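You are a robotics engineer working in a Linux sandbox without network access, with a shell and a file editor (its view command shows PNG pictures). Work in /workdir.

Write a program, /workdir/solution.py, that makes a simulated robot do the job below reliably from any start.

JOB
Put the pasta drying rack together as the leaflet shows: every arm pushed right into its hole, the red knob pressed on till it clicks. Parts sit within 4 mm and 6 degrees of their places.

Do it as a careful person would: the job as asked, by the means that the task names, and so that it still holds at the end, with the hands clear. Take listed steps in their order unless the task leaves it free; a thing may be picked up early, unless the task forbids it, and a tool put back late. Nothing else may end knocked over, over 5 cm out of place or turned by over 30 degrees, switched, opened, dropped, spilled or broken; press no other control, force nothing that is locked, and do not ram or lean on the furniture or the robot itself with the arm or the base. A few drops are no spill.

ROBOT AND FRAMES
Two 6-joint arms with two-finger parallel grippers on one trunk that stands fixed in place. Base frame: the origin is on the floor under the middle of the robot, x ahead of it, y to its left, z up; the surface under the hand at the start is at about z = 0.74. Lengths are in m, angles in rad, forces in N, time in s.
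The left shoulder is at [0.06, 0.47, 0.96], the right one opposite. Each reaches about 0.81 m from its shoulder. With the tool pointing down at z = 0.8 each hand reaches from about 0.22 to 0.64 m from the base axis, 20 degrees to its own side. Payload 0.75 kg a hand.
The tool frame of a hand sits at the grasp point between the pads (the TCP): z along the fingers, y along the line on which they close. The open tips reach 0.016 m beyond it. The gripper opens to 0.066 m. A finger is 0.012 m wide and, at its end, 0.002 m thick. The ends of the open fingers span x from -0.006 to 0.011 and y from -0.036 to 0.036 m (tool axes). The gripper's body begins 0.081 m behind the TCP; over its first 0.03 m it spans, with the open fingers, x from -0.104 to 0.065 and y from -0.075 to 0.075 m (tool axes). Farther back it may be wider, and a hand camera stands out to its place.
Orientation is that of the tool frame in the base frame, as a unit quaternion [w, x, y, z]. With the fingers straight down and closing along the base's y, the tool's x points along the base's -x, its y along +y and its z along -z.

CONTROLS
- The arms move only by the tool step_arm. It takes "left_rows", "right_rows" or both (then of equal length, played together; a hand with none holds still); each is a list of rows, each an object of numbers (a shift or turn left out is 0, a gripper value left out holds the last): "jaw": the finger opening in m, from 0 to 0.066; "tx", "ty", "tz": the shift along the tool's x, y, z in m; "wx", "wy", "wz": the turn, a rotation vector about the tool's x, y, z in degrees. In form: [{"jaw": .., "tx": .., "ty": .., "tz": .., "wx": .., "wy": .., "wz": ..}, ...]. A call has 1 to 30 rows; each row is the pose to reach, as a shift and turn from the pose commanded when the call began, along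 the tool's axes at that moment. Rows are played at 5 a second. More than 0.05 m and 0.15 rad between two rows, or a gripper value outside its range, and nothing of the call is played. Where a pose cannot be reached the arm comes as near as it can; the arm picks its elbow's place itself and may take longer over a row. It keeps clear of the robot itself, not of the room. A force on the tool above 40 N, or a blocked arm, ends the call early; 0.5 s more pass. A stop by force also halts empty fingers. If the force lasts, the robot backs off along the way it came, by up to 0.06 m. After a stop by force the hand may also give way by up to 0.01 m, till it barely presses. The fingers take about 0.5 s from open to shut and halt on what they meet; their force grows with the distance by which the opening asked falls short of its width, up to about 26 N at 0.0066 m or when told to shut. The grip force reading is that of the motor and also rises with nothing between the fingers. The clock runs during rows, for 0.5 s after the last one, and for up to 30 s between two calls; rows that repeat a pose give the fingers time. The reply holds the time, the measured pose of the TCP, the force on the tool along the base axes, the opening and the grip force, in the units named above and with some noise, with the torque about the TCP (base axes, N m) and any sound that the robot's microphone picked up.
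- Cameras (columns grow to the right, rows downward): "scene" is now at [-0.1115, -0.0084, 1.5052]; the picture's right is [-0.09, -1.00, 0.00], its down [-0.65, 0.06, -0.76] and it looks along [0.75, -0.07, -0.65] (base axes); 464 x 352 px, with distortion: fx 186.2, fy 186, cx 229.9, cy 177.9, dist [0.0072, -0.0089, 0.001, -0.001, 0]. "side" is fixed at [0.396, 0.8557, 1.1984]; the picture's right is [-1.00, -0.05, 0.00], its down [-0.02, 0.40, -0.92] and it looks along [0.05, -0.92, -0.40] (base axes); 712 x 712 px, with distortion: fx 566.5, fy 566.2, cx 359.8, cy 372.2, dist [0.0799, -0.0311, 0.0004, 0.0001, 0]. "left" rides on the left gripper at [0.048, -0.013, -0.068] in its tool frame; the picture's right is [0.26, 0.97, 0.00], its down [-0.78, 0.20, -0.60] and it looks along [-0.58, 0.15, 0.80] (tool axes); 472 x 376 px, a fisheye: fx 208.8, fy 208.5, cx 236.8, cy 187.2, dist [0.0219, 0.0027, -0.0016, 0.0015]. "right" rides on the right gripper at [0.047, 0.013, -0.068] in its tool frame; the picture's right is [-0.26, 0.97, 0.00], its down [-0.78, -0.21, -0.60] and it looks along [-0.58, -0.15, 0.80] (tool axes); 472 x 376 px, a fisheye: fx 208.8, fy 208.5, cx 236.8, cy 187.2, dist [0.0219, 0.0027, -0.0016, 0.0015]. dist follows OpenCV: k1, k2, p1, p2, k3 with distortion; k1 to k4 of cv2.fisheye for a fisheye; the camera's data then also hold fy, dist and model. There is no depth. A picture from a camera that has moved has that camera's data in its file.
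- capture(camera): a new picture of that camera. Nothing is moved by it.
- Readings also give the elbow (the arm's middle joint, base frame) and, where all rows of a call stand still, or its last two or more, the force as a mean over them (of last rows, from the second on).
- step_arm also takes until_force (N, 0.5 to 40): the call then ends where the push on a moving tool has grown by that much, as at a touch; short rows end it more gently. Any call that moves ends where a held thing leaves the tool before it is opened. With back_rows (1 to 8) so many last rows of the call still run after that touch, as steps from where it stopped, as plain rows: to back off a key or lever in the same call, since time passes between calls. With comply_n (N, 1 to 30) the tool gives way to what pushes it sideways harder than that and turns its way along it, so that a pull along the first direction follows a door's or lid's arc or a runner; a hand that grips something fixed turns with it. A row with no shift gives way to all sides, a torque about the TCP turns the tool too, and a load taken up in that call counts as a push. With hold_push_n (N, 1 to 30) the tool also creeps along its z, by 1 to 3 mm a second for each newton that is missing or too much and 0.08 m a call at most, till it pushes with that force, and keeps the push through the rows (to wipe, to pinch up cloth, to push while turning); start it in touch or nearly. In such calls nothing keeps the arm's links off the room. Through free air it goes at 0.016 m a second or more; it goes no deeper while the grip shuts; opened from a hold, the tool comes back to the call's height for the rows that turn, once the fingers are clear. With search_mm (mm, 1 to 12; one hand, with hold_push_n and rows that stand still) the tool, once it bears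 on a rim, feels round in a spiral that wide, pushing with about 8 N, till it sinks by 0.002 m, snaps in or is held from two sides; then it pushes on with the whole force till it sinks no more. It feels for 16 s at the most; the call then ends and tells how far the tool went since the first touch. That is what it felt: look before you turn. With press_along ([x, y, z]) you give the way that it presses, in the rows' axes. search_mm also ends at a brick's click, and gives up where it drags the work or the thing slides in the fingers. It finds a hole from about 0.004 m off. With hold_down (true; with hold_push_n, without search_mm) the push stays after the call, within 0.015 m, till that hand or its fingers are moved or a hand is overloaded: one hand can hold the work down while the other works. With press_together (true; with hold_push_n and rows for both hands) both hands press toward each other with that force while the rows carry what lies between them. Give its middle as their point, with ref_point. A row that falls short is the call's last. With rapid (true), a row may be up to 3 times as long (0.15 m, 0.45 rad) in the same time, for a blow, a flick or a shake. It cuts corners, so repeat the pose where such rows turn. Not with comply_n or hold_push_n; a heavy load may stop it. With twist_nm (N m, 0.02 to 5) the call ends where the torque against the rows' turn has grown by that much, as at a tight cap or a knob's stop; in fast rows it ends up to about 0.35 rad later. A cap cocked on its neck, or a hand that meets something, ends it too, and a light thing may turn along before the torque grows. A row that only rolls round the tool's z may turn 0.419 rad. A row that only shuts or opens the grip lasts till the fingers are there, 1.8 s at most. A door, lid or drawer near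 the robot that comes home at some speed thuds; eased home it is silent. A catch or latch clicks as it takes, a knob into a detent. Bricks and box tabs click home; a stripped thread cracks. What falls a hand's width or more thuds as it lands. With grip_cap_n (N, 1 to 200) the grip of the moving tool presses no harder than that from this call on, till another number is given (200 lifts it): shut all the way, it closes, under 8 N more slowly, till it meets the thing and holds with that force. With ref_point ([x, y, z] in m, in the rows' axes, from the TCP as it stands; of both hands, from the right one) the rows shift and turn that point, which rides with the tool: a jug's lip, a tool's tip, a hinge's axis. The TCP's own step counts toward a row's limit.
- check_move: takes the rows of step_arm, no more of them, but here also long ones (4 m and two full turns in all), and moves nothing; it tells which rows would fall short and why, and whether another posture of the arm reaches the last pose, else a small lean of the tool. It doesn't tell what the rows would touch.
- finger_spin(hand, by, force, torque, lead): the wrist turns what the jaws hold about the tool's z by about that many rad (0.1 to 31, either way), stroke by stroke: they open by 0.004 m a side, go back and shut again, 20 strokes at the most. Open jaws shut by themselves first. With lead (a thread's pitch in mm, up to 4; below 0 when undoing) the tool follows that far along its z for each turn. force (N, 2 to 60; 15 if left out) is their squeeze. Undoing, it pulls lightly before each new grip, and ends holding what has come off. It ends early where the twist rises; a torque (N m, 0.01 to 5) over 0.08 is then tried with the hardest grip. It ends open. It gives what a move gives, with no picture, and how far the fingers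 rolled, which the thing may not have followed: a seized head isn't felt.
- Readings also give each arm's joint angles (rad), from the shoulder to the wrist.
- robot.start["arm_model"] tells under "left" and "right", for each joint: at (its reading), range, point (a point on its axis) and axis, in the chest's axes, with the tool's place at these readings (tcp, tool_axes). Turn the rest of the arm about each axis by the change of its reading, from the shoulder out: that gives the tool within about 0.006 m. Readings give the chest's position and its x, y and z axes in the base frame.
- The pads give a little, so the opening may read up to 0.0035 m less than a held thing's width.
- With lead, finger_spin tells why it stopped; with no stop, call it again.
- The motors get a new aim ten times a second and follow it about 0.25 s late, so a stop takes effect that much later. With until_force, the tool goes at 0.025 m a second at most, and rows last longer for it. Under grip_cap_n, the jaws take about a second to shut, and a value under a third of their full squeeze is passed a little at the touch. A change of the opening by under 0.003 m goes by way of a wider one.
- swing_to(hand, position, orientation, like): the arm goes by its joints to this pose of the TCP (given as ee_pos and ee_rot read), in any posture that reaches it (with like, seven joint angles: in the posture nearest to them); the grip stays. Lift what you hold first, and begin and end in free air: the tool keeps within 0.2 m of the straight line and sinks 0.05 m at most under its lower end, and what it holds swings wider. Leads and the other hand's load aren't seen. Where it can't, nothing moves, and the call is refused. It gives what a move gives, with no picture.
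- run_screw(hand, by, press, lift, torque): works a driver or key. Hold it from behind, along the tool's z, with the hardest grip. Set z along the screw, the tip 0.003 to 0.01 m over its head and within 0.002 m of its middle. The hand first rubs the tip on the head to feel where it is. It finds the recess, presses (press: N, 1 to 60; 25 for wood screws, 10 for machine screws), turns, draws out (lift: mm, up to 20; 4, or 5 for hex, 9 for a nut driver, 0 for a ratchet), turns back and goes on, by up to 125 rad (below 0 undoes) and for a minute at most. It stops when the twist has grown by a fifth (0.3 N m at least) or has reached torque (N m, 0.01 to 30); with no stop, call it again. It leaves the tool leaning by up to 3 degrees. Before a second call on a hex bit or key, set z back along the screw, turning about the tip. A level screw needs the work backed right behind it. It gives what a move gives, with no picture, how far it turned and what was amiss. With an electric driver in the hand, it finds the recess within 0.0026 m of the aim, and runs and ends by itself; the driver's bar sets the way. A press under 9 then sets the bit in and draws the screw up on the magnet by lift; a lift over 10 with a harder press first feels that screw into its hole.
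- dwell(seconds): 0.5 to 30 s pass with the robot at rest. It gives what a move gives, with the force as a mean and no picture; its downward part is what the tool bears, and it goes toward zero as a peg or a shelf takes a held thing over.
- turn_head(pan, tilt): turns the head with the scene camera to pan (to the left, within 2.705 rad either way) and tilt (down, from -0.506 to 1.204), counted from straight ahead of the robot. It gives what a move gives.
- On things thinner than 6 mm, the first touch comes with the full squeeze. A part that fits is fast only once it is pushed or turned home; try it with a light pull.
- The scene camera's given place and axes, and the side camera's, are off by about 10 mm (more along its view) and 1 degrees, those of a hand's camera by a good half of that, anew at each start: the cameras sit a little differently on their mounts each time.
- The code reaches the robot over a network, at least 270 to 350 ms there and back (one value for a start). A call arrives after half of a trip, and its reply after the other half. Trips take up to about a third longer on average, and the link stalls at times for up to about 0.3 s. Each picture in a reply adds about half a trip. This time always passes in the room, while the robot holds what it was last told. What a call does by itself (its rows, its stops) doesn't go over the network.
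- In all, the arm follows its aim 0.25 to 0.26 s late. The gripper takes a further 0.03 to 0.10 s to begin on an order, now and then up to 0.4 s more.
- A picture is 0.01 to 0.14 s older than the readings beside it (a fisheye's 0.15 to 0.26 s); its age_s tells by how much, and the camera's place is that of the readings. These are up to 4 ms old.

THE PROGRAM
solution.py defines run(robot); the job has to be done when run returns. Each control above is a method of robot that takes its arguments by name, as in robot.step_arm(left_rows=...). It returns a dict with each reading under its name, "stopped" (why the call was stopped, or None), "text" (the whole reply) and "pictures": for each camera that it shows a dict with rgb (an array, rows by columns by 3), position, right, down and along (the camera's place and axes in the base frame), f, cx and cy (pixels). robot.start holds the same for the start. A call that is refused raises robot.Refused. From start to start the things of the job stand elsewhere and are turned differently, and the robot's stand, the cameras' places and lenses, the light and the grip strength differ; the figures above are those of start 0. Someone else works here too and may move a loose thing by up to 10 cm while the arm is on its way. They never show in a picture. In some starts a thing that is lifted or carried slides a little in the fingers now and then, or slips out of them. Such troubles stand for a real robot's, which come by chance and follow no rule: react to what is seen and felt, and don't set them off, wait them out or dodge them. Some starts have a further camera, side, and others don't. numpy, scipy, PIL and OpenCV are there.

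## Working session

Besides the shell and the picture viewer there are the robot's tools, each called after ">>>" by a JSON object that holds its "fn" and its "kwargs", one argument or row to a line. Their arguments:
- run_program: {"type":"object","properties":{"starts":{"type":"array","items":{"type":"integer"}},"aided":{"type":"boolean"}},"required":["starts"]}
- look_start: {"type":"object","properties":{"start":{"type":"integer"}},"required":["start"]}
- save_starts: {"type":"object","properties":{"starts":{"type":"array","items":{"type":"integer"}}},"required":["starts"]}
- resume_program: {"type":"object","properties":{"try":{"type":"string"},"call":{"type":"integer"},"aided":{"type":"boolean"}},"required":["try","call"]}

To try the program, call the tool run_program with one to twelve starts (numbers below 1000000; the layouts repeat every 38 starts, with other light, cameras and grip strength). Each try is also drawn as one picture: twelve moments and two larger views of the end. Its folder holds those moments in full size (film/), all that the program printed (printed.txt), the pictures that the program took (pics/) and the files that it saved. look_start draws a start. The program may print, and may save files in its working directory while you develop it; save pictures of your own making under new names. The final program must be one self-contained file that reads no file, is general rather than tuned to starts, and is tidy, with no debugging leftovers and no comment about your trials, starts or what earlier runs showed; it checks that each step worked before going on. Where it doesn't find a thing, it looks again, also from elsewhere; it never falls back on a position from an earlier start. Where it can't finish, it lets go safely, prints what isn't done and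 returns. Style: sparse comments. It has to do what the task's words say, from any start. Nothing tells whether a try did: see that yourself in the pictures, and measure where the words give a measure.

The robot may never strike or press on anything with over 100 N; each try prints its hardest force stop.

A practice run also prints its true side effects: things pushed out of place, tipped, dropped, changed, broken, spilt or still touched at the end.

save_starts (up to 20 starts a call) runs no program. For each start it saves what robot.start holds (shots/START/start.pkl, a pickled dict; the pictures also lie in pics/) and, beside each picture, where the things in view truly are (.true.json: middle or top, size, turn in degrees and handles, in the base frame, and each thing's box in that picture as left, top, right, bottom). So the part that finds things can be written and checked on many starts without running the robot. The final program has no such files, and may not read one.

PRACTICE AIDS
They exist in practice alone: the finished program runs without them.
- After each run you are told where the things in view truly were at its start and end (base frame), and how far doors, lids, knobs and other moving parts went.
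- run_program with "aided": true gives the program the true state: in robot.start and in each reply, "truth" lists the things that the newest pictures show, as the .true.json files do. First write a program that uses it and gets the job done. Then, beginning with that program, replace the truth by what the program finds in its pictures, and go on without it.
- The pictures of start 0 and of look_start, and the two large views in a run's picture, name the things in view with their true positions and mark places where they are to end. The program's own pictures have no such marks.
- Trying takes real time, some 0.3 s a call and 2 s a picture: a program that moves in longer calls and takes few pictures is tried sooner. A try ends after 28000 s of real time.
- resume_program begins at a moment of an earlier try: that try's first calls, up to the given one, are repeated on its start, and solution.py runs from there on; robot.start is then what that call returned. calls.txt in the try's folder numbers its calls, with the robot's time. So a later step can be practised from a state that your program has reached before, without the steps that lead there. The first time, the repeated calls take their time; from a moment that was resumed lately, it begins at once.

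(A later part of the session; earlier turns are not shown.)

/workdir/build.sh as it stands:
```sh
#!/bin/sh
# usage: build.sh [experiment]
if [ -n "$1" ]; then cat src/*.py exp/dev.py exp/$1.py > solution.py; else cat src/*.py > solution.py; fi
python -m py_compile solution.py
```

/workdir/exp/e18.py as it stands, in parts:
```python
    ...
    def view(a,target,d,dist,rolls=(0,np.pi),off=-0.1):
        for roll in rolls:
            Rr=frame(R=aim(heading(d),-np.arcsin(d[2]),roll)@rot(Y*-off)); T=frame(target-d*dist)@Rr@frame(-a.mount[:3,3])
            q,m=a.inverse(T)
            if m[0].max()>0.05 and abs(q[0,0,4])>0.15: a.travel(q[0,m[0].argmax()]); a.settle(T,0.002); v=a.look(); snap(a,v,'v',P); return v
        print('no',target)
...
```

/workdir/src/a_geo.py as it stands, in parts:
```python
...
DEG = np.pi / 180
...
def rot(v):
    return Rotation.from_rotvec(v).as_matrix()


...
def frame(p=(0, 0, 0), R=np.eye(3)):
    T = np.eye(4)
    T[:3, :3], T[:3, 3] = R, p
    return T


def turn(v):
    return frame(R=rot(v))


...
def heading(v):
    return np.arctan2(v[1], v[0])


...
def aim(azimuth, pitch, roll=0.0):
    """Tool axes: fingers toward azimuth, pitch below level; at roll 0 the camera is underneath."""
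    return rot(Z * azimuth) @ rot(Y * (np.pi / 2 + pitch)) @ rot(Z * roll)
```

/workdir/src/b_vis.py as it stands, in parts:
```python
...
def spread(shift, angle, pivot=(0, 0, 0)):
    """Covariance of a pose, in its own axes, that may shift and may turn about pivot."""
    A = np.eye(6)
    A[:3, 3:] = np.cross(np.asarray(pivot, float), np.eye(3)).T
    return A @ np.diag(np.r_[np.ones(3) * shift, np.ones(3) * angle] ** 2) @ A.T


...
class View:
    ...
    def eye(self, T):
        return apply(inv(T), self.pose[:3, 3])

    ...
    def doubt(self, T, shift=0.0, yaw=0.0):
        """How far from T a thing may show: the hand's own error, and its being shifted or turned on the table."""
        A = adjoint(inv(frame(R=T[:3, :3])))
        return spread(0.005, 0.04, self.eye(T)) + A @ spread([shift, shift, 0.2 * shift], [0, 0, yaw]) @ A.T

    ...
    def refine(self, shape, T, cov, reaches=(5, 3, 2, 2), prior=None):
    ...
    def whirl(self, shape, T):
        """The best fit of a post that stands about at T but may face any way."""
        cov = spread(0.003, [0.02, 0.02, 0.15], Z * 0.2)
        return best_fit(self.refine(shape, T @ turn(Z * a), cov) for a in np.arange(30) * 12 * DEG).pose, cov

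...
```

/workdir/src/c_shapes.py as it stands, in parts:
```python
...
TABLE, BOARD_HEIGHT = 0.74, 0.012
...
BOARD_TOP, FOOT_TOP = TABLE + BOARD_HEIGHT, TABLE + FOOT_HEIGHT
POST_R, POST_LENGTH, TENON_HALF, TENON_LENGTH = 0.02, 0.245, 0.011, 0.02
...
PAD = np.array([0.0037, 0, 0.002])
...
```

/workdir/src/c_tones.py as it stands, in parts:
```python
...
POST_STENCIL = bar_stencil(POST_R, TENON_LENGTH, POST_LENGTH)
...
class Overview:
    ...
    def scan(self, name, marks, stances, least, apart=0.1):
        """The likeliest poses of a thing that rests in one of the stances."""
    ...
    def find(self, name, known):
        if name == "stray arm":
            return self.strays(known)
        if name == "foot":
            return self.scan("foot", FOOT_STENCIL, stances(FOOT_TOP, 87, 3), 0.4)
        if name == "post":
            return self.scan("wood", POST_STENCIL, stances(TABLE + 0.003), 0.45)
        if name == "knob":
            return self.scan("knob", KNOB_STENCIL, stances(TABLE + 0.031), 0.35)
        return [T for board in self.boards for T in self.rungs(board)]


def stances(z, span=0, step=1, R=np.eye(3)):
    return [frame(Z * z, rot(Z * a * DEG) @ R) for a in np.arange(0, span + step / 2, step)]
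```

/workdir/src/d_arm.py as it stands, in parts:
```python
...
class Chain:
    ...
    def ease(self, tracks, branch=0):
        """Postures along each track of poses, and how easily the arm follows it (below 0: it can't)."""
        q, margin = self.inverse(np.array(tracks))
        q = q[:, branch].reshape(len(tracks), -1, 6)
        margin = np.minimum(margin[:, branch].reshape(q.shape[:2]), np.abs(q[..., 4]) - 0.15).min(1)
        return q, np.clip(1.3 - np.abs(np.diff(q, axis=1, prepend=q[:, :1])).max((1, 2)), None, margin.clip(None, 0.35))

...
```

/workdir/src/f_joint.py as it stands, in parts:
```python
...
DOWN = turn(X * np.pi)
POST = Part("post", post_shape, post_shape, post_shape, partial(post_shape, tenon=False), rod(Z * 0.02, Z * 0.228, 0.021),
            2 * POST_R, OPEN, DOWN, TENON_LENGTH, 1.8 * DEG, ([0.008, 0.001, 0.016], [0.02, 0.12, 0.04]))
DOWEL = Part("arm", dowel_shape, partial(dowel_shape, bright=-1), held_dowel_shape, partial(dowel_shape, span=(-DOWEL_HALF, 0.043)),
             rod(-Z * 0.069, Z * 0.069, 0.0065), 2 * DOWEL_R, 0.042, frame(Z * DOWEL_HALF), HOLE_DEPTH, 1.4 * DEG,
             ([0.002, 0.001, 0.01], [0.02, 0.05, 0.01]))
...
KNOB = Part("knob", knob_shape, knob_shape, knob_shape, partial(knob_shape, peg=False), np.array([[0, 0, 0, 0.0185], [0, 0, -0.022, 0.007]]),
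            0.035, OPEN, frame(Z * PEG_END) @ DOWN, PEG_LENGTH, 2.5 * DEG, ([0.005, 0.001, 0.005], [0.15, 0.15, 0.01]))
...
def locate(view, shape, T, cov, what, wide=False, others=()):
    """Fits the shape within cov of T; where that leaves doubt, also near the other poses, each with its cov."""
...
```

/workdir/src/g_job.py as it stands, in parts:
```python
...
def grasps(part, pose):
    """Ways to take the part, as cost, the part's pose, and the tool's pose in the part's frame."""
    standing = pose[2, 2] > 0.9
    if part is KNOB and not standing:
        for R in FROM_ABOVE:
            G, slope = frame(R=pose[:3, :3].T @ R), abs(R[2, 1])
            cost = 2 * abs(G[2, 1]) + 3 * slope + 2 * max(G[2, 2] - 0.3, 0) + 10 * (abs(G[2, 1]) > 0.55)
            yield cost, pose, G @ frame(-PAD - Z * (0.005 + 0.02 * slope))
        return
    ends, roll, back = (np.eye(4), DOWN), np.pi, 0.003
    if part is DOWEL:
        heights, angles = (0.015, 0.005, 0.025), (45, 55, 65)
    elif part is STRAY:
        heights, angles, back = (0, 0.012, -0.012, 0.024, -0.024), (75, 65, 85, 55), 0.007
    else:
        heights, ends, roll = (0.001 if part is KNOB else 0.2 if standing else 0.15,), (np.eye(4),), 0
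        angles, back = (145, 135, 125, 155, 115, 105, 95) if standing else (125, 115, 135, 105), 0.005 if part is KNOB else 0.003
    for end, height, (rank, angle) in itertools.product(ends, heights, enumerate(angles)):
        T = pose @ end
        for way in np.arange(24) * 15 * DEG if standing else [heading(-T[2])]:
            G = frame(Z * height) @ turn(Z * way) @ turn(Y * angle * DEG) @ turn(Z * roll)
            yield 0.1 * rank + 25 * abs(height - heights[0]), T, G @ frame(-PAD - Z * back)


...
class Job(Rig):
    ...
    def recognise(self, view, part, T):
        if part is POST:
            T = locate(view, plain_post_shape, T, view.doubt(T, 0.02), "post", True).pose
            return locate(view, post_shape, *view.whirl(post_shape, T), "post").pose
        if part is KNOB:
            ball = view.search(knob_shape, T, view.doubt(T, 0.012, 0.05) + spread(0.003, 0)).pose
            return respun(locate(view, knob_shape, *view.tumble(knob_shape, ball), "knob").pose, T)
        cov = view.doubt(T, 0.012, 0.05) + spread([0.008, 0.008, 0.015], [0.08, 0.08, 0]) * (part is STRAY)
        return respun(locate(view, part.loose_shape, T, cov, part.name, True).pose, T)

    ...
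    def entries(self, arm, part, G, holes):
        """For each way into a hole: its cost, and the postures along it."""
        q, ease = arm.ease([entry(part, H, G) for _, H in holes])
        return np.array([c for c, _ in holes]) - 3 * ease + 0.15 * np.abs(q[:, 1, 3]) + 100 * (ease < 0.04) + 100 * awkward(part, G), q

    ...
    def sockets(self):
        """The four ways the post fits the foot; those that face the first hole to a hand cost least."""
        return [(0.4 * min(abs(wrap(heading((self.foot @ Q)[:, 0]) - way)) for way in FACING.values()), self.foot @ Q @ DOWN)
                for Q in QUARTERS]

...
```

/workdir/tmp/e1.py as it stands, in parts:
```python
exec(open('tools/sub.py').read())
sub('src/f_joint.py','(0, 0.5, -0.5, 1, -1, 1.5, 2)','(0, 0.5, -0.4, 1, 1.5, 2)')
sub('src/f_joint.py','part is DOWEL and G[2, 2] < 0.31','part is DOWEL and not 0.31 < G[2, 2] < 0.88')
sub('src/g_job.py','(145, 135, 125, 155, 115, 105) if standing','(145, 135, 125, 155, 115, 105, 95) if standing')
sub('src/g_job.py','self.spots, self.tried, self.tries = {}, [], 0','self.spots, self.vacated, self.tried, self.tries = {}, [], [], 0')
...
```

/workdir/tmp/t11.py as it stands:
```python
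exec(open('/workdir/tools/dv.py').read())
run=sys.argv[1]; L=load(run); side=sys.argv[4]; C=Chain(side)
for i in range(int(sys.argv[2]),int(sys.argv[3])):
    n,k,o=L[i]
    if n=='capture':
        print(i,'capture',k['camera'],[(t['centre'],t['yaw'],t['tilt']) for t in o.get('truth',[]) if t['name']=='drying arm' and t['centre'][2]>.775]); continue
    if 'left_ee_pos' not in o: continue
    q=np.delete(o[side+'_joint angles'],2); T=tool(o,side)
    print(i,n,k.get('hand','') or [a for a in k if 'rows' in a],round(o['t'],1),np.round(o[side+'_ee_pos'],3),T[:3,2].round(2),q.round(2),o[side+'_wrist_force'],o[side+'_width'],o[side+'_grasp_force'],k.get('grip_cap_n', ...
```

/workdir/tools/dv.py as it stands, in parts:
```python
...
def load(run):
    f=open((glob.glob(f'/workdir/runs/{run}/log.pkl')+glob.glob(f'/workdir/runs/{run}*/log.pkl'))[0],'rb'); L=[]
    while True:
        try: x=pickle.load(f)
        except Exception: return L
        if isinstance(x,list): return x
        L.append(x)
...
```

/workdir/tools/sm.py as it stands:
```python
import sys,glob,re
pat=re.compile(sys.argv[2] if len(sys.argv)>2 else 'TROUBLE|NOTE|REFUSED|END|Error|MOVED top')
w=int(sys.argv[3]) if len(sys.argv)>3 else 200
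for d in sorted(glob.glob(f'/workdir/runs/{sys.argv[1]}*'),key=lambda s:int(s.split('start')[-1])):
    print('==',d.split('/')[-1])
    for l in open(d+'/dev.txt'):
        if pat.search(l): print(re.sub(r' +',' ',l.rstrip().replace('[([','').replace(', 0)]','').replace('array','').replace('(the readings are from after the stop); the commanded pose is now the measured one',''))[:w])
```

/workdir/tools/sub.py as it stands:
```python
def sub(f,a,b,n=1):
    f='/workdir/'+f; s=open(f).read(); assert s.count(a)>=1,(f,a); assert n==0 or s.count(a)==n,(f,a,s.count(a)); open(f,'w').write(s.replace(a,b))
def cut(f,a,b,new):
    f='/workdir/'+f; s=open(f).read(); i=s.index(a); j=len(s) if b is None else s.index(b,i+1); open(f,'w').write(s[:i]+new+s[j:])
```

View /workdir/tmp/a.png

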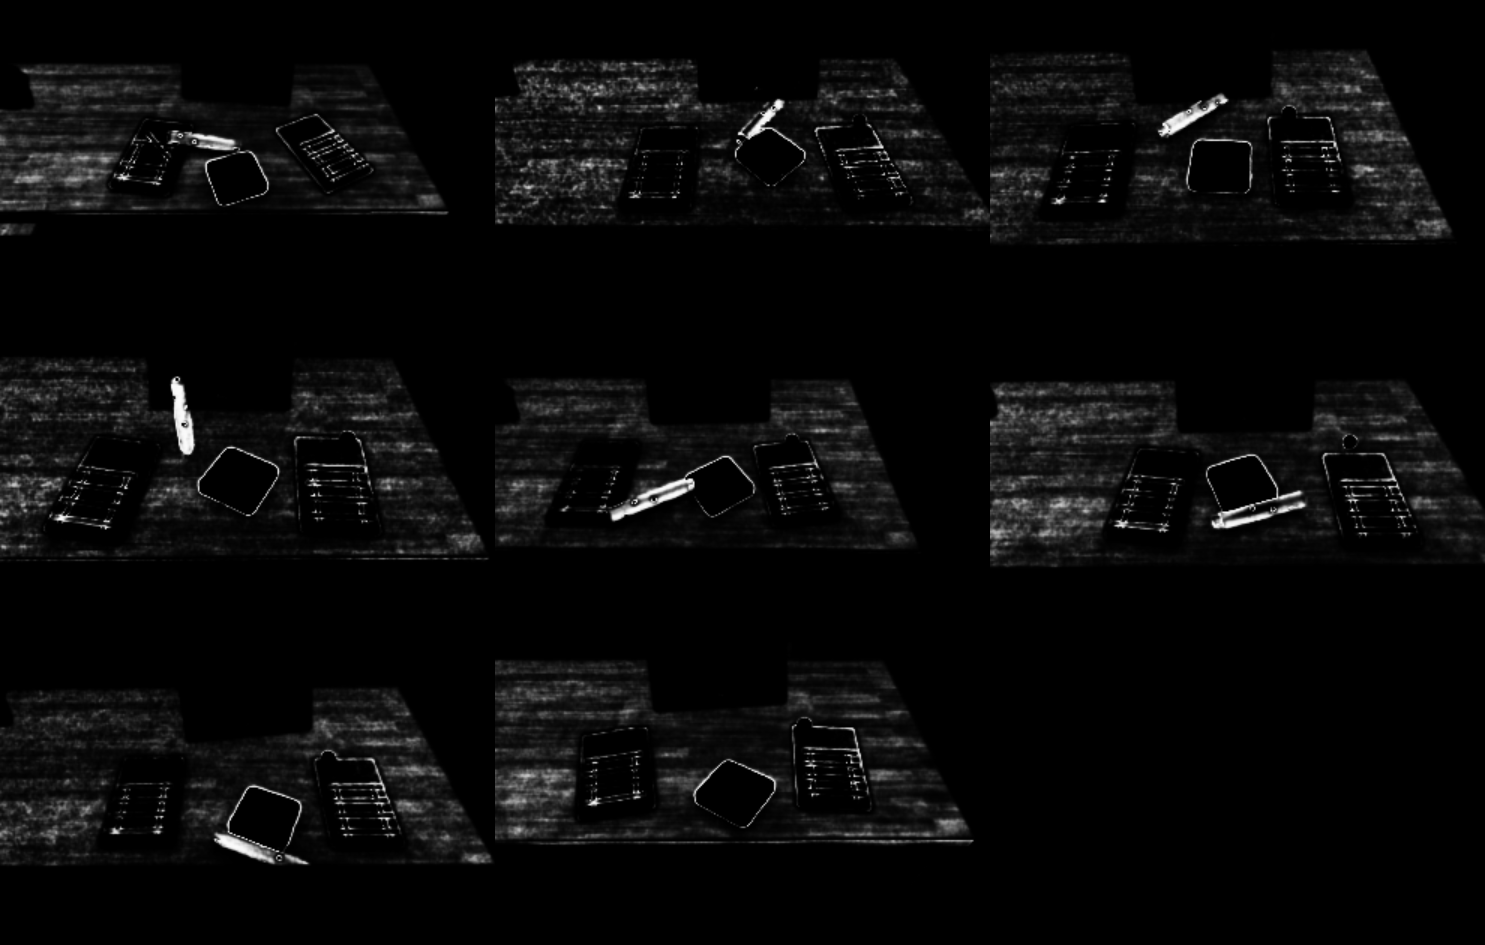

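```bash
cd /workdir && cat > tmp/e2.py <<'E'
exec(open('tools/sub.py').read())
sub('src/c_tones.py','''            return self.scan("wood", POST_STENCIL, stances(TABLE + 0.003), 0.45)
''','''            lying = [T @ frame(-Z * POST_LENGTH / 2) for T in stances(TABLE + POST_R + 0.004, 175, 5, aim(0, 0))]
            return self.scan("wood", POST_STENCIL, stances(TABLE + 0.003), 0.45, 0.25) + self.scan("wood", POST_STENCIL, lying, 0.3, 0.25)
''')
sub('src/g_job.py','''            T = locate(view, plain_post_shape, T, view.doubt(T, 0.02), "post", True).pose
            return locate(view, post_shape, *view.whirl(post_shape, T), "post").pose
''','''            lying = T[2, 2] < 0.9
            T = locate(view, plain_post_shape, T, view.doubt(T, 0.02) + spread(0, [0.08, 0.08, 0], Z * 0.12) * lying, "post", True).pose
            ends = [view.whirl(post_shape, T @ end) for end in (np.eye(4), frame(Z * (POST_LENGTH + TENON_LENGTH)) @ DOWN)[:1 + lying]]
            return locate(view, post_shape, *max(ends, key=lambda end: view.refine(post_shape, *end).score), "post").pose
''')
E
python tmp/e2.py; sed -n 60,152p src/c_shapes.py; python tmp/t11.py 052_start189 58 78 left | cut -c1-200
```

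```text
def slab(eye, E, height):
    facing = (unit(eye - E[:, :3]) * E[:, 6:]).sum(1)
    low, crease = E[facing > 0.1], E[facing > 0.3]
    low[:, 2] -= height
    crease[:, 6:] *= -1
    return np.vstack([E[facing < -0.05], low, crease])


FOOT_OUTLINE = outline(FOOT_HALF, FOOT_HALF, 0.0203)
SOCKET = np.vstack([moved(Q, line([SOCKET_HALF, -0.01, 0], [SOCKET_HALF, 0.01, 0], 6, X)) for Q in QUARTERS])


def foot_shape(eye):
    E = slab(eye, FOOT_OUTLINE, FOOT_HEIGHT - 0.002)
    return np.vstack([E, SOCKET[unit(eye - SOCKET[:, :3])[:, 2] * 0.4 < np.abs((unit(eye) * SOCKET[:, 6:]).sum(1))]])


def plain_post_shape(eye):
    near = heading(eye)
    E = [flanks(eye, POST_R, TENON_LENGTH + 0.004, POST_LENGTH - 0.003, 30), arc(POST_R, TENON_LENGTH, near, 1.2, 12)]
    if eye[2] > POST_LENGTH + 0.01:
        E += [arc(POST_R - 0.0005, POST_LENGTH, near + np.pi, 1.2, 12), arc(0.005, POST_LENGTH, 0, np.pi, 8, 1)]
    else:
        E.append(arc(POST_R, POST_LENGTH - 0.0005, near, 1.2, 12))
    return np.vstack(E)


def post_shape(eye, first_open=0, tenon=True):
    E = [plain_post_shape(eye)]
    for H in HOLES[first_open:]:
        e = unit(apply(inv(H), eye))
        if e[2] < -0.35:
            bore = -e[2] - BORE[:, 6:] @ e > 0.15
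            rim = (~bore | (np.abs(BORE[:, 6]) > 0.7)) & (RIM[:, 1] / POST_R * e[1] - e[2] > 0.15)
            E.append(moved(H, np.vstack([BORE[bore], RIM[rim]])))
    for Q in QUARTERS if tenon else ():
        e, h = Q[:3, :3].T @ eye, TENON_HALF
        seen = TENON_LENGTH - 0.002 - max(e[2] - TENON_LENGTH, 0) * 0.009 / (norm(e[:2]) - POST_R)
        if e[0] > 0.03 and seen > 0:
            E.append(moved(Q, line([h, -0.009, 0], [h, 0.009, 0], 6)))
        if (e[0] > h) != (e[1] > h) and seen > 0:
            E.append(moved(Q, line([h, h, 0.002], [h, h, 0.002 + seen], 5)))
    return np.vstack(E)


def dowel_shape(eye, bright=0, span=(-DOWEL_HALF, DOWEL_HALF)):
    E = [flanks(eye, DOWEL_R, span[0] + 0.003, span[1] - 0.003, 18, bright)]
    for end in np.sign([z for z in span if abs(z) == DOWEL_HALF]):
        facing = eye[2] * end > DOWEL_HALF
        half, n = (np.pi, 20) if eye[2] * end > DOWEL_HALF + 0.3 * norm(eye[:2]) and not bright else (0.9, 9)
        rim = arc(DOWEL_R - 0.0006, end * (DOWEL_HALF - 0.0003), heading(eye) + np.pi * facing, half, n)
        rim[:, 8] = end * bright
        E.append(rim)
    return np.vstack(E)


def held_dowel_shape(eye):
    return np.vstack([dowel_shape(eye, span=span) for span in ((0.032, DOWEL_HALF), (-DOWEL_HALF, -0.025))])


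def rack_shape(eye, count):
    """The post in its foot, with the roots of the arms that are in."""
    E = [post_shape(eye, count, False)]
    for H in HOLES[:count]:
        root = moved(H, flanks(apply(inv(H), eye), DOWEL_R, -0.04, -0.004, 6))
        ray = unit(eye[:2] - root[:, :2])
        ahead = -(root[:, :2] * ray).sum(1)
        E.append(root[(ahead < 0) | (norm(root[:, :2] + ray * ahead[:, None], axis=1) > POST_R + 0.001)])
    return np.vstack(E)


def lathe(eye, profile):
    """Outline of a turned body whose profile is given as rows of radius and height."""
    (r, z), (dr, dz) = profile[:-1].T, np.diff(profile, axis=0).T
    edge = np.arccos(np.clip((dz * r + dr * (eye[2] - z)) / (dz * norm(eye[:2]) + 1e-12), -1, 1))
    E = []
    for (k, t), s in itertools.product(enumerate(edge), (1, -1)):
        if 0 < t < np.pi:
            E.append(moved(turn(Z * (heading(eye) + s * t)), line(*np.insert(profile[k:k + 2], 1, 0, 1), 4)))
        if k and abs(t - edge[k - 1]) > 0.25:
            E.append(arc(*profile[k], heading(eye) + s * (t + edge[k - 1]) / 2, abs(t - edge[k - 1]) / 2, 4))
    return np.vstack(E)


def knob_shape(eye, peg=True):
    E = [lathe(eye, KNOB_PROFILE)]
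    seen = PEG_LENGTH - max(eye[2] - PEG_END - PEG_LENGTH, 0) * 0.008 / max(norm(eye[:2]) - 0.013, 1e-3)
    if peg and seen > 0.003:
        side = heading(eye) + (np.pi if eye[2] < PEG_END else 0)
        E += [flanks(eye, PEG_R, PEG_END + 0.001, PEG_END + seen - 0.001, 5), arc(PEG_R - 0.0003, PEG_END, side, 1, 5)]
    return np.vstack(E)


58 swing_to left 88.4 [0.68  0.189 1.011] [ 0.98 -0.17 -0.1 ] [ 0.52  0.62  1.42 -2.34  0.5   2.41] [-1.9, 0.9, 3.4] 0.066 0.0  
59 swing_to left 89.8 [0.74  0.179 0.946] [ 0.98 -0.17 -0.1 ] [ 0.49  0.93  1.08 -2.36  0.45  2.41] [-16.5, 6.6, 3.5] 0.066 0.0  
60 capture left []
61 capture left []
62 step_arm ['left_rows'] 92.9 [0.761 0.171 0.943] [ 0.97 -0.21 -0.11] [ 0.47  1.02  0.9  -2.28  0.35  2.31] [-17.8, 6.6, 5.1] 0.066 0.1  
63 capture left []
64 step_arm ['left_rows'] 94.7 [0.776 0.167 0.943] [ 0.97 -0.2  -0.11] [ 0.47  1.1   0.72 -2.06  0.3   2.07] [-16.0, 5.2, 7.7] 0.066 0.0  
65 step_arm ['left_rows'] 96.1 [0.777 0.166 0.943] [ 0.97 -0.2  -0.11] [ 0.47  1.11  0.72 -2.05  0.3   2.07] [-12.6, 3.1, 8.0] 0.0469 0.1 200 
66 step_arm ['left_rows'] 97.5 [0.777 0.166 0.944] [ 0.97 -0.2  -0.1 ] [ 0.47  1.11  0.72 -2.08  0.3   2.1 ] [2.2, -2.2, 0.2] 0.0387 32.9 200 
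67 step_arm ['left_rows'] 100.6 [0.777 0.165 0.947] [ 0.97 -0.2  -0.16] [ 0.47  1.1   0.69 -1.77  0.26  1.77] [-0.2, 0.0, 0.3] 0.0387 33.1  STOP
68 swing_to left 101.7 [0.777 0.165 0.946] [ 0.97 -0.2  -0.16] [ 0.47  1.1   0.69 -1.76  0.26  1.77] [-1.9, 0.3, -1.5] 0.0387 32.9  
69 step_arm ['left_rows'] 103.8 [0.747 0.172 0.977] [ 0.96 -0.2  -0.17] [ 0.48  0.9   0.98 -2.02  0.3   2.05] [22.2, -8.7, -11.1] 0.0387 32.7  
70 step_arm ['right_rows'] 105.0 [0.747 0.172 0.977] [ 0.96 -0.21 -0.17] [ 0.48  0.9   0.98 -2.03  0.3   2.05] [20.5, -8.9, -11.1] 0.0387 32.8 200 
71 step_arm ['left_rows'] 107.4 [0.708 0.302 1.104] [ 0.98  0.13 -0.17] [ 0.4   0.51  1.25 -1.54  0.53  1.58] [18.5, -7.8, -2.9] 0.0387 32.6  
72 step_arm ['left_rows'] 109.6 [0.605 0.406 1.157] [ 0.87  0.32 -0.38] [ 0.33  0.12  1.51 -1.05  0.75  1.1 ] [14.7, -4.5, 0.1] 0.0387 33.1  
73 swing_to left 111.2 [0.469 0.454 1.154] [ 0.7   0.27 -0.66] [ 0.25 -0.26  1.77 -0.56  0.97  0.62] [11.4, -3.1, 2.4] 0.0387 33.4  
74 swing_to left 112.8 [0.325 0.435 1.126] [ 0.54 -0.04 -0.84] [ 0.18 -0.65  2.02 -0.06  1.2   0.13] [6.9, -2.0, 3.4] 0.0389 32.8  
75 capture scene []
76 swing_to left 115.4 [0.39  0.308 1.12 ] [ 0.3  -0.44 -0.85] [ 0.27 -0.26  1.75  0.37  1.23 -0.39] [-8.3, 1.5, -9.5] 0.0389 32.8  
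77 swing_to left 116.8 [0.441 0.178 1.104] [ 0.02 -0.75 -0.67] [ 0.36  0.15  1.46  0.81  1.25 -0.93] [-11.7, 3.9, -7.2] 0.0389 33.2  
```

```bash
cd /workdir && ./build.sh chaospost
```

```text
(no output)
```

>>> {"fn": "run_program", "kwargs": {
  "starts": [152,157,160,170,176,181],
  "aided": true
}}

```text
start 152: the program ran to its end; ended at 178 s after 120 calls; force stops 0; side effects: none; picture: runs/053_start152/film.png
truly, at the start (base frame, m): rack foot middle [0.412, 0.001, 0.753], turned 110.0 degrees; rack post middle [0.695, 0.236, 0.862], turned -60.0 degrees; drying arm middle [0.393, 0.295, 0.77], turned -99.0 degrees; drying arm middle [0.424, -0.346, 0.77], turned -64.0 degrees; drying arm middle [0.441, 0.288, 0.77], turned -99.0 degrees; drying arm middle [0.467, -0.325, 0.77], turned -64.0 degrees; drying arm middle [0.488, 0.28, 0.77], turned -99.0 degrees; drying arm middle [0.51, -0.304, 0.77], turned -64.0 degrees; drying arm middle [0.535, 0.273, 0.77], turned -99.0 degrees; drying arm middle [0.553, -0.283, 0.77], turned -64.0 degrees; top knob middle [0.615, -0.248, 0.773], turned 112.0 degrees; drying board middle [0.518, 0.276, 0.756], turned -99.0 degrees
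truly, at the end (base frame, m): rack foot middle [0.449, -0.004, 0.753], turned 110.0 degrees; rack post middle [0.449, -0.004, 0.867], turned -69.0 degrees; drying arm middle [0.393, 0.295, 0.77], turned -99.0 degrees; drying arm middle [0.424, -0.346, 0.77], turned -64.0 degrees; drying arm middle [0.441, 0.288, 0.77], turned -99.0 degrees; drying arm middle [0.467, -0.325, 0.77], turned -64.0 degrees; drying arm middle [0.488, 0.28, 0.77], turned -99.0 degrees; drying arm middle [0.51, -0.304, 0.77], turned -64.0 degrees; drying arm middle [0.535, 0.273, 0.77], turned -99.0 degrees; drying arm middle [0.553, -0.283, 0.77], turned -64.0 degrees; top knob middle [0.615, -0.248, 0.773], turned 112.0 degrees

start 157: the program ran to its end; ended at 165 s after 119 calls; force stops 0; side effects: none; picture: runs/053_start157/film.png
truly, at the start (base frame, m): rack foot middle [0.555, -0.079, 0.753], turned -137.0 degrees; rack post middle [0.646, 0.076, 0.862], turned -164.0 degrees; drying arm middle [0.325, 0.224, 0.77], turned -89.0 degrees; drying arm middle [0.335, -0.376, 0.77], turned -84.0 degrees; drying arm middle [0.373, 0.225, 0.77], turned -89.0 degrees; drying arm middle [0.383, -0.371, 0.77], turned -84.0 degrees; drying arm middle [0.421, 0.225, 0.77], turned -89.0 degrees; drying arm middle [0.43, -0.367, 0.77], turned -84.0 degrees; drying arm middle [0.469, 0.225, 0.77], turned -89.0 degrees; drying arm middle [0.478, -0.362, 0.77], turned -84.0 degrees; top knob middle [0.605, -0.394, 0.773], turned 122.0 degrees; drying board middle [0.451, 0.225, 0.756], turned -89.0 degrees; drying board middle [0.458, -0.364, 0.754], turned -84.0 degrees
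truly, at the end (base frame, m): rack foot middle [0.48, -0.024, 0.753], turned -139.0 degrees; rack post middle [0.48, -0.024, 0.867], turned -140.0 degrees; drying arm middle [0.325, 0.224, 0.77], turned -89.0 degrees; drying arm middle [0.335, -0.376, 0.77], turned -84.0 degrees; drying arm middle [0.373, 0.225, 0.77], turned -89.0 degrees; drying arm middle [0.383, -0.371, 0.77], turned -84.0 degrees; drying arm middle [0.421, 0.225, 0.77], turned -89.0 degrees; drying arm middle [0.43, -0.367, 0.77], turned -84.0 degrees; drying arm middle [0.469, 0.225, 0.77], turned -89.0 degrees; drying arm middle [0.478, -0.362, 0.77], turned -84.0 degrees; top knob middle [0.605, -0.394, 0.773], turned 122.0 degrees; drying board middle [0.458, -0.364, 0.754], turned -84.0 degrees

start 160: the program ran to its end; ended at 184 s after 133 calls; force stops 0; side effects: none; picture: runs/053_start160/film.png
truly, at the start (base frame, m): rack foot middle [0.473, 0.133, 0.753], turned -92.0 degrees; rack post middle [0.649, 0.117, 0.862], turned -18.0 degrees; drying arm middle [0.351, 0.364, 0.77], turned -87.0 degrees; drying arm middle [0.377, -0.207, 0.77], turned -91.0 degrees; drying arm middle [0.399, 0.366, 0.77], turned -87.0 degrees; drying arm middle [0.425, -0.208, 0.77], turned -91.0 degrees; drying arm middle [0.447, 0.368, 0.77], turned -87.0 degrees; drying arm middle [0.473, -0.209, 0.77], turned -91.0 degrees; drying arm middle [0.495, 0.37, 0.77], turned -87.0 degrees; drying arm middle [0.521, -0.21, 0.77], turned -91.0 degrees; top knob middle [0.64, -0.178, 0.773], turned -103.0 degrees; drying board middle [0.477, 0.369, 0.756], turned -87.0 degrees; drying board middle [0.501, -0.21, 0.754], turned -91.0 degrees
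truly, at the end (base frame, m): rack foot middle [0.468, 0.021, 0.753], turned -94.0 degrees; rack post middle [0.708, 0.052, 0.76], turned 18.0 degrees; drying arm middle [0.351, 0.364, 0.77], turned -87.0 degrees; drying arm middle [0.377, -0.207, 0.77], turned -91.0 degrees; drying arm middle [0.399, 0.366, 0.77], turned -87.0 degrees; drying arm middle [0.425, -0.208, 0.77], turned -91.0 degrees; drying arm middle [0.447, 0.368, 0.77], turned -87.0 degrees; drying arm middle [0.473, -0.209, 0.77], turned -91.0 degrees; drying arm middle [0.495, 0.37, 0.77], turned -87.0 degrees; drying arm middle [0.521, -0.21, 0.77], turned -91.0 degrees; top knob middle [0.64, -0.178, 0.773], turned -103.0 degrees; drying board middle [0.477, 0.369, 0.756], turned -87.0 degrees
GAVE UP the post is out of reach

start 170: the program ran to its end; ended at 236 s after 162 calls; force stops 0; side effects: none; picture: runs/053_start170/film.png
truly, at the start (base frame, m): rack foot middle [0.407, 0.098, 0.753], turned -53.0 degrees; rack post middle [0.301, 0.302, 0.862], turned 31.0 degrees; drying arm middle [0.349, 0.43, 0.77], turned -90.0 degrees; drying arm middle [0.357, -0.185, 0.77], turned -81.0 degrees; drying arm middle [0.397, 0.43, 0.77], turned -90.0 degrees; drying arm middle [0.404, -0.178, 0.77], turned -81.0 degrees; drying arm middle [0.445, 0.43, 0.77], turned -90.0 degrees; drying arm middle [0.452, -0.17, 0.77], turned -81.0 degrees; drying arm middle [0.493, 0.43, 0.77], turned -90.0 degrees; drying arm middle [0.499, -0.163, 0.77], turned -81.0 degrees; top knob middle [0.614, -0.176, 0.773], turned -35.0 degrees; drying board middle [0.475, 0.43, 0.756], turned -90.0 degrees; drying board middle [0.479, -0.166, 0.754], turned -81.0 degrees
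truly, at the end (base frame, m): rack foot middle [0.448, 0.057, 0.753], turned -54.0 degrees; rack post middle [0.517, -0.013, 0.786], turned 23.0 degrees; drying arm middle [0.349, 0.43, 0.77], turned -90.0 degrees; drying arm middle [0.357, -0.185, 0.77], turned -81.0 degrees; drying arm middle [0.397, 0.43, 0.77], turned -90.0 degrees; drying arm middle [0.404, -0.178, 0.77], turned -81.0 degrees; drying arm middle [0.445, 0.43, 0.77], turned -90.0 degrees; drying arm middle [0.452, -0.17, 0.77], turned -81.0 degrees; drying arm middle [0.493, 0.43, 0.77], turned -90.0 degrees; drying arm middle [0.499, -0.163, 0.77], turned -81.0 degrees; top knob middle [0.614, -0.176, 0.773], turned -35.0 degrees; drying board middle [0.475, 0.43, 0.756], turned -90.0 degrees
GAVE UP the post is out of reach

start 176: the program ran to its end; ended at 204 s after 135 calls; force stops 0; side effects: none; picture: runs/053_start176/film.png
truly, at the start (base frame, m): rack foot middle [0.463, -0.111, 0.753], turned 108.0 degrees; rack post middle [0.318, 0.054, 0.862], turned 103.0 degrees; drying arm middle [0.319, 0.221, 0.77], turned -96.0 degrees; drying arm middle [0.301, -0.37, 0.77], turned -90.0 degrees; drying arm middle [0.367, 0.215, 0.77], turned -96.0 degrees; drying arm middle [0.349, -0.37, 0.77], turned -90.0 degrees; drying arm middle [0.414, 0.21, 0.77], turned -96.0 degrees; drying arm middle [0.397, -0.37, 0.77], turned -90.0 degrees; drying arm middle [0.462, 0.204, 0.77], turned -96.0 degrees; drying arm middle [0.445, -0.37, 0.77], turned -90.0 degrees; top knob middle [0.611, -0.363, 0.761], turned -164.0 degrees; drying board middle [0.444, 0.207, 0.756], turned -96.0 degrees; drying board middle [0.425, -0.37, 0.754], turned -90.0 degrees
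truly, at the end (base frame, m): rack foot middle [0.459, -0.023, 0.753], turned 110.0 degrees; rack post middle [0.459, -0.023, 0.867], turned 111.0 degrees; drying arm middle [0.319, 0.221, 0.77], turned -96.0 degrees; drying arm middle [0.301, -0.37, 0.77], turned -90.0 degrees; drying arm middle [0.367, 0.215, 0.77], turned -96.0 degrees; drying arm middle [0.349, -0.37, 0.77], turned -90.0 degrees; drying arm middle [0.414, 0.21, 0.77], turned -96.0 degrees; drying arm middle [0.397, -0.37, 0.77], turned -90.0 degrees; drying arm middle [0.462, 0.204, 0.77], turned -96.0 degrees; drying arm middle [0.445, -0.37, 0.77], turned -90.0 degrees; top knob middle [0.611, -0.363, 0.761], turned -164.0 degrees; drying board middle [0.425, -0.37, 0.754], turned -90.0 degrees

start 181: the program ran to its end; ended at 183 s after 129 calls; force stops 0; side effects: none; picture: runs/053_start181/film.png
truly, at the start (base frame, m): rack foot middle [0.399, -0.036, 0.753], turned 67.0 degrees; rack post middle [0.273, 0.133, 0.862], turned -137.0 degrees; drying arm middle [0.308, 0.274, 0.77], turned -89.0 degrees; drying arm middle [0.301, -0.32, 0.77], turned -90.0 degrees; drying arm middle [0.356, 0.275, 0.77], turned -89.0 degrees; drying arm middle [0.349, -0.32, 0.77], turned -90.0 degrees; drying arm middle [0.404, 0.276, 0.77], turned -89.0 degrees; drying arm middle [0.397, -0.32, 0.77], turned -90.0 degrees; drying arm middle [0.452, 0.277, 0.77], turned -89.0 degrees; drying arm middle [0.445, -0.32, 0.77], turned -90.0 degrees; top knob middle [0.554, -0.26, 0.773], turned -56.0 degrees; drying board middle [0.434, 0.277, 0.756], turned -89.0 degrees; drying board middle [0.425, -0.32, 0.754], turned -90.0 degrees
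truly, at the end (base frame, m): rack foot middle [0.443, -0.005, 0.753], turned 67.0 degrees; rack post middle [0.443, -0.004, 0.867], turned -113.0 degrees; drying arm middle [0.308, 0.274, 0.77], turned -89.0 degrees; drying arm middle [0.301, -0.32, 0.77], turned -90.0 degrees; drying arm middle [0.356, 0.275, 0.77], turned -89.0 degrees; drying arm middle [0.349, -0.32, 0.77], turned -90.0 degrees; drying arm middle [0.404, 0.276, 0.77], turned -89.0 degrees; drying arm middle [0.397, -0.32, 0.77], turned -90.0 degrees; drying arm middle [0.452, 0.277, 0.77], turned -89.0 degrees; drying arm middle [0.445, -0.32, 0.77], turned -90.0 degrees; top knob middle [0.554, -0.26, 0.773], turned -56.0 degrees; drying board middle [0.425, -0.32, 0.754], turned -90.0 degrees; drying board middle [0.434, 0.277, 0.756], turned -89.0 degrees
```

```bash
cd /workdir && python tools/sm.py 053 'DROP|NOTE(?!.*snap)|gripped|TROUBLE|see post|see held|PUT' 170
```

```text
== 053_start152
 55 see post 0.93 1 [29.8 19.8 -0.7 0.2 -0.2 0.7]
 58 see post 0.91 0 [-3.5 -0.3 0.2 -0.2 0.6 0. ]
 59 see post 0.81 0 [-3.1 1. -0.5 0.3 0.4 -0.2]
 64 gripped left post 0.0395 [-0.5 0. -0.4 0. -0. 0.1]
 66 see held post 0.80 0 [ 0.2 1.5 0.5 0.4 -0.2 0.2]
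 68 DROP at [ 0.4517 -0.0075 1.0234]
 71 TROUBLE Trouble('dropped') [('set_post', 1686), ('g', 1960), ('before_bring', 2024)]
 79 see post 0.90 8 [-12.6 0.7 25.9 0.1 0.3 0.4]
 82 see post 0.90 0 [ 0.3 0.3 -0. -0.1 -0.2 0. ]
 83 see post 0.89 0 [ 0.1 0.5 0. 0.2 -0. 0.1]
 88 gripped right post 0.0392 [-0.2 0. 0.2 -0.2 -0.2 -0. ]
 90 see held post 0.84 0 [ 0.9 -0.1 0.9 0.4 -0.1 -0.2]
 96 see held post 0.84 0 [-0.1 0.2 -0. 0.1 0. 0.1]
 97 see post 0.78 0 [-3.3 2.7 -0.8 -0.5 -0.7 -1.3]
 114 see post 0.82 0 [-0.2 0.1 1.2 0.2 -0.3 0.3]
== 053_start157
 54 see post 0.87 1 [18.5 -2.9 -1.7 0.8 0. 0.4]
 56 see post 0.84 0 [ 0.6 1. 1. 0.1 -0.4 0. ]
 57 see post 0.88 0 [ 0.9 1. 1. 0.1 -0.4 -0.2]
 63 gripped left post 0.039 [-0.7 -0. 0.7 0.1 -0.1 -0.2]
 65 see held post 0.83 0 [ 0.4 1.1 0.7 0.6 -0.1 -0.1]
 67 DROP at [0.5223 0.0132 1.064 ]
 68 NOTE step_arm ['heard: thud']
 70 TROUBLE Trouble('dropped') [('set_post', 1686), ('g', 1960), ('before_bring', 2024)]
 79 see post 0.86 8 [-2.9 -7.3 25.4 -0.5 -0.1 -0.2]
 82 see post 0.89 0 [-3. -0.2 4.4 -0. 0.5 0. ]
 83 see post 0.81 0 [-3. -0.8 0.3 0. 0.5 0.3]
 88 gripped left post 0.0391 [ 0.3 -0. 0.1 0. -0.1 -0.1]
 90 see held post 0.80 0 [ 1.2 0.4 0.4 0.4 -0.4 -0.1]
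 95 see held post 0.79 0 [-0. -0. -0. -0. -0. -0.]
 96 see post 0.86 0 [ 1.7 4.1 -1.1 -0.6 0.5 1.3]
 113 see post 0.84 0 [ 0.2 -0.4 1.4 -0.2 0.5 -0.4]
== 053_start160
 52 see post 0.92 2 [31.8 10.2 -0.9 -0.3 0.4 0.3]
 54 see post 0.84 0 [-1.5 1.9 0.1 0.2 0.1 0. ]
 55 see post 0.83 0 [-0.9 2.9 0.1 0.4 -0.1 -0. ]
 60 gripped left post 0.0393 [-0.3 -0. -0.1 -0.2 0. -0.1]
 62 see held post 0.75 0 [-0.5 0.9 0.1 0.1 -0.1 0.3]
 64 DROP at [0.554 0.0903 1.0489]
 65 NOTE step_arm ['heard: thud']
 67 TROUBLE Trouble('dropped') [('set_post', 1686), ('g', 1960), ('before_bring', 2024)]
 72 TROUBLE Trouble('the post is out of reach') [('set_post', 1685), ('fetch_any', 1552)]
 75 TROUBLE Trouble('the post is out of reach') [('set_post', 1685), ('fetch_any', 1552)]
 88 see post 0.68 3 [ 22.4 -23.8 2.2 -1.9 -3.2 -1. ]
 88 see post 0.50 0 [ 0.2 0. -0. 0. -0.1 -0.2]
 88 TROUBLE Trouble('the post is out of reach') [('set_post', 1685), ('fetch_any', 1553), ('fetch', 1537)]
 102 see post 0.68 2 [ 16.3 -23.6 -6.9 -2. -1.2 -1. ]
 102 see post 0.50 0 [-0.5 0.2 0.1 0.1 0.3 -0.4]
 102 TROUBLE Trouble('the post is out of reach') [('set_post', 1685), ('fetch_any', 1553), ('fetch', 1537)]
 116 see post 0.68 4 [ 11.9 -22.2 -38.1 -1.9 0.4 -0.9]
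 116 see post 0.52 1 [-1. 1.6 -1.8 0.4 0.1 7.6]
 116 TROUBLE Trouble('the post is out of reach') [('set_post', 1685), ('fetch_any', 1553), ('fetch', 1537)]
 123 TROUBLE Trouble('the post is out of reach') [('set_post', 1685), ('fetch_any', 1552)]
 129 TROUBLE Trouble('the post is out of reach') [('set_post', 1685), ('fetch_any', 1552)]
== 053_start170
 56 see post 0.74 1 [ 9.8 17.3 -2.7 0.4 0.3 -0.4]
 59 see post 0.86 0 [ 2.4 -4. -0.6 -1.1 -1. -0. ]
 60 see post 0.77 1 [ 3.6 -3.8 -0.5 -1. -1.2 0.9]
 65 gripped left post 0.0395 [-0.3 -0. -1. -0.2 0.2 0.1]
 67 see held post 0.79 0 [ 0.8 -1.8 -0.2 -0.4 -0.1 -0.3]
 70 DROP at [0.4494 0.0874 1.022 ]
 73 TROUBLE Trouble('dropped') [('set_post', 1686), ('g', 1960), ('before_bring', 2024)]
 82 see post 0.88 6 [-22.6 0.4 8.5 -2.1 -0.7 0.3]
 82 TROUBLE Trouble('the post is out of reach') [('set_post', 1685), ('fetch_any', 1553), ('fetch', 1537)]
 90 see post 0.87 6 [-22.9 0.4 8.5 -2. -0.6 0.2]
 90 TROUBLE Trouble('the post is out of reach') [('set_post', 1685), ('fetch_any', 1553), ('fetch', 1537)]
 104 see post 0.60 4 [ 10.2 -16.3 -40.7 -0.4 0.4 -0.6]
 104 see post 0.48 5 [ 0.1 -0.2 -8.2 0.3 0. -11.5]
 104 TROUBLE Unseen("the post wasn't seen where it should be") [('set_post', 1685), ('fetch_any', 1553), ('fetch', 1527), ('g', 1961), ('recognise', 1455), ('locate', 198
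 116 see post 0.90 6 [-23.5 1.9 -18.4 -2. -0.5 0.4]
 116 TROUBLE Trouble('the post is out of reach') [('set_post', 1685), ('fetch_any', 1553), ('fetch', 1537)]
 132 see post 0.87 8 [-22.9 -3.6 38.5 -2.1 -0.5 0.1]
 132 TROUBLE Trouble('the post is out of reach') [('set_post', 1685), ('fetch_any', 1553), ('fetch', 1537)]
 141 see post 0.87 6 [-23.7 11.8 -14.1 2.9 -0.2 0.2]
 141 TROUBLE Trouble('the post is out of reach') [('set_post', 1685), ('fetch_any', 1553), ('fetch', 1537)]
 156 see post 0.90 8 [-22.2 -1.1 35.3 -2.1 -0.8 0.2]
 156 TROUBLE Trouble('the post is out of reach') [('set_post', 1685), ('fetch_any', 1553), ('fetch', 1537)]
== 053_start176
 63 see post 0.90 1 [18.6 10.6 0.3 -0.2 -0.1 0. ]
 67 see post 0.83 0 [ 0.7 0. 0.8 0.3 -0.2 0. ]
 68 see post 0.82 0 [ 1.2 0.2 -0.6 0.3 -0.3 -0.2]
 73 gripped left post 0.0394 [ 0.6 -0. -0.2 -0.2 0.1 -0.2]
 75 see held post 0.85 0 [ 3.5 -1. -0.9 -0.2 -0.4 0.4]
 76 DROP at [0.3478 0.0412 1.0559]
 77 NOTE step_arm ['heard: thud']
 79 TROUBLE Trouble('dropped') [('set_post', 1686), ('g', 1960), ('before_bring', 2024)]
 87 see post 0.90 0 [13.4 8.7 -1.2 0.6 0.2 -0.4]
 90 see post 0.89 0 [-1.8 -1.2 -0.1 -0.1 0.3 -0. ]
 91 see post 0.87 0 [-1.2 -2.2 -0. -0.6 0. 0.5]
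 97 gripped right post 0.0396 [ 0.1 0. 0.8 -0.1 -0.1 -0. ]
 99 see held post 0.81 0 [ 0.2 -0.5 -2. -0.1 -0. 0.2]
 109 see held post 0.82 0 [ 0. 0.1 0.1 -0. -0.1 0.1]
 110 see post 0.88 1 [ 0.5 -6. 0.9 0.1 0.7 -1.4]
 130 see post 0.85 0 [-0.1 -0.1 0.9 -0.3 0.4 0.3]
== 053_start181
 63 see post 0.86 1 [29.3 12.7 -1.8 0.2 -0.8 -0.5]
 67 see post 0.89 0 [ 5.1 -0.9 -0.1 0.2 -1.3 -0. ]
 68 see post 0.81 1 [ 5.1 -0.7 -0.1 0.6 -1.4 -0.1]
 73 gripped left post 0.0395 [ 0.7 -0. -0.4 0. 0. -0.2]
 75 see held post 0.81 0 [-1.4 -4. -0.7 -0.7 0. -0.4]
 76 DROP at [0.346 0.0716 1.0161]
 79 TROUBLE Trouble('dropped') [('set_post', 1686), ('g', 1960), ('before_bring', 2024)]
 88 see post 0.90 1 [22. 6.8 -1.8 -0.4 -0.5 -0.1]
 92 see post 0.84 0 [ 3.3 -3.6 -0.6 -0.2 -1.1 -0. ]
 93 see post 0.77 0 [ 3.4 -3.8 -0.9 -0.2 -1.1 0. ]
 98 gripped left post 0.0394 [ 0.3 -0. -0.5 0. 0.1 -0.1]
 100 see held post 0.78 0 [-0.7 -1.3 -0.3 -0.3 -0. -0.1]
 107 see held post 0.78 0 [ 0.5 0.5 0.2 0.3 -0.2 -0.5]
 108 see post 0.92 1 [ 4.7 -2.8 1.7 -0.6 1.2 1.3]
 124 see post 0.86 0 [-0.2 0.1 1.3 0.2 0.3 0. ]
```

```bash
cd /workdir && cat > tmp/t26.py <<'E'
exec(open('/workdir/tools/dv.py').read())
L=load('053_start170')
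class R: 
    start=L[54][2]
    class Refused(Exception): pass
j=Job(R); j.foot=frame([0.46,0,FOOT_TOP],rot(Z*20*DEG)); j.slabs=[]
rng=np.random.default_rng(0)
def G_(T,heights,angles,rolls=(0,)):
    return [frame(Z*h)@turn(Z*heading(-T[2]))@turn(Y*a*DEG)@turn(Z*r)@frame(-PAD-Z*.003) for h in heights for a in angles for r in rolls]
Ts=[frame([rng.uniform(.3,.7),rng.uniform(-.3,.3),.76],aim(rng.uniform(0,6.3),0,rng.uniform(0,6.3)))@frame(-Z*.1225) for _ in range(150)]
for name,a in dict(now=((.15,),(125,115,135,105)),more=((.15,),(125,115,135,105,95,85)),more2=((.15,.18,.12),(125,115,135,105,95,85)),more3=((.15,.18,.12),(125,115,135,105,95,85,75,145)),roll=((.15,.18,.12),(125,115,135,105,95,85),(0,np.pi))).items():
    ok=0
    for T in Ts:
        good=False
        for arm in j.arms:
            Gs=G_(T,*a); q,e=arm.ease([[T@G@frame(-Z*0.04),T@G,frame(Z*0.05)@T@G] for G in Gs])
            good|=any(j.entries(arm,POST,Gs[k],j.sockets())[0].min()<50 for k in np.flatnonzero(e>.04))
        ok+=good
    print(name,ok/len(Ts))
E
python tmp/t26.py
```

```text
now 0.6533333333333333
more 0.7066666666666667
more2 0.7533333333333333
more3 0.7933333333333333
roll 0.76
```

```bash
cd /workdir && cat > tmp/e3.py <<'E'
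exec(open('tools/sub.py').read())
cut('src/g_job.py','''    else:
        heights, ends, roll = (0.001''','''    for end, height, (rank''','''    elif standing:
        heights, angles, back = (0.2 if part is POST else 0.001,), (145, 135, 125, 155, 115, 105, 95), 0.003 if part is POST else 0.005
    else:
        heights, angles = (0.15, 0.18, 0.12), (125, 115, 135, 105, 95, 145, 85, 75)
    ends, roll = ((np.eye(4),), 0) if part in (POST, KNOB) else ((np.eye(4), DOWN), np.pi)
''')
sub('src/g_job.py','''    ends, roll, back = (np.eye(4), DOWN), np.pi, 0.003
    if part is DOWEL:
        heights, angles = (0.015, 0.005, 0.025), (45, 55, 65)
''','''    if part is DOWEL:
        heights, angles, back = (0.015, 0.005, 0.025), (45, 55, 65), 0.003
''')
sub('src/g_job.py','heights, angles = (0.15, 0.18, 0.12), (125, 115, 135, 105, 95, 145, 85, 75)','heights, angles, back = (0.15, 0.18, 0.12), (125, 115, 135, 105, 95, 145, 85, 75), 0.003')
E
python tmp/e3.py; sed -n 17,42p src/g_job.py; ./build.sh chaos
```

```text
def grasps(part, pose):
    """Ways to take the part, as cost, the part's pose, and the tool's pose in the part's frame."""
    standing = pose[2, 2] > 0.9
    if part is KNOB and not standing:
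        for R in FROM_ABOVE:
            G, slope = frame(R=pose[:3, :3].T @ R), abs(R[2, 1])
            cost = 2 * abs(G[2, 1]) + 3 * slope + 2 * max(G[2, 2] - 0.3, 0) + 10 * (abs(G[2, 1]) > 0.55)
            yield cost, pose, G @ frame(-PAD - Z * (0.005 + 0.02 * slope))
        return
    if part is DOWEL:
        heights, angles, back = (0.015, 0.005, 0.025), (45, 55, 65), 0.003
    elif part is STRAY:
        heights, angles, back = (0, 0.012, -0.012, 0.024, -0.024), (75, 65, 85, 55), 0.007
    elif standing:
        heights, angles, back = (0.2 if part is POST else 0.001,), (145, 135, 125, 155, 115, 105, 95), 0.003 if part is POST else 0.005
    else:
        heights, angles, back = (0.15, 0.18, 0.12), (125, 115, 135, 105, 95, 145, 85, 75), 0.003
    ends, roll = ((np.eye(4),), 0) if part in (POST, KNOB) else ((np.eye(4), DOWN), np.pi)
    for end, height, (rank, angle) in itertools.product(ends, heights, enumerate(angles)):
        T = pose @ end
        for way in np.arange(24) * 15 * DEG if standing else [heading(-T[2])]:
            G = frame(Z * height) @ turn(Z * way) @ turn(Y * angle * DEG) @ turn(Z * roll)
            yield 0.1 * rank + 25 * abs(height - heights[0]), T, G @ frame(-PAD - Z * back)


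def entry(part, H, G):
```

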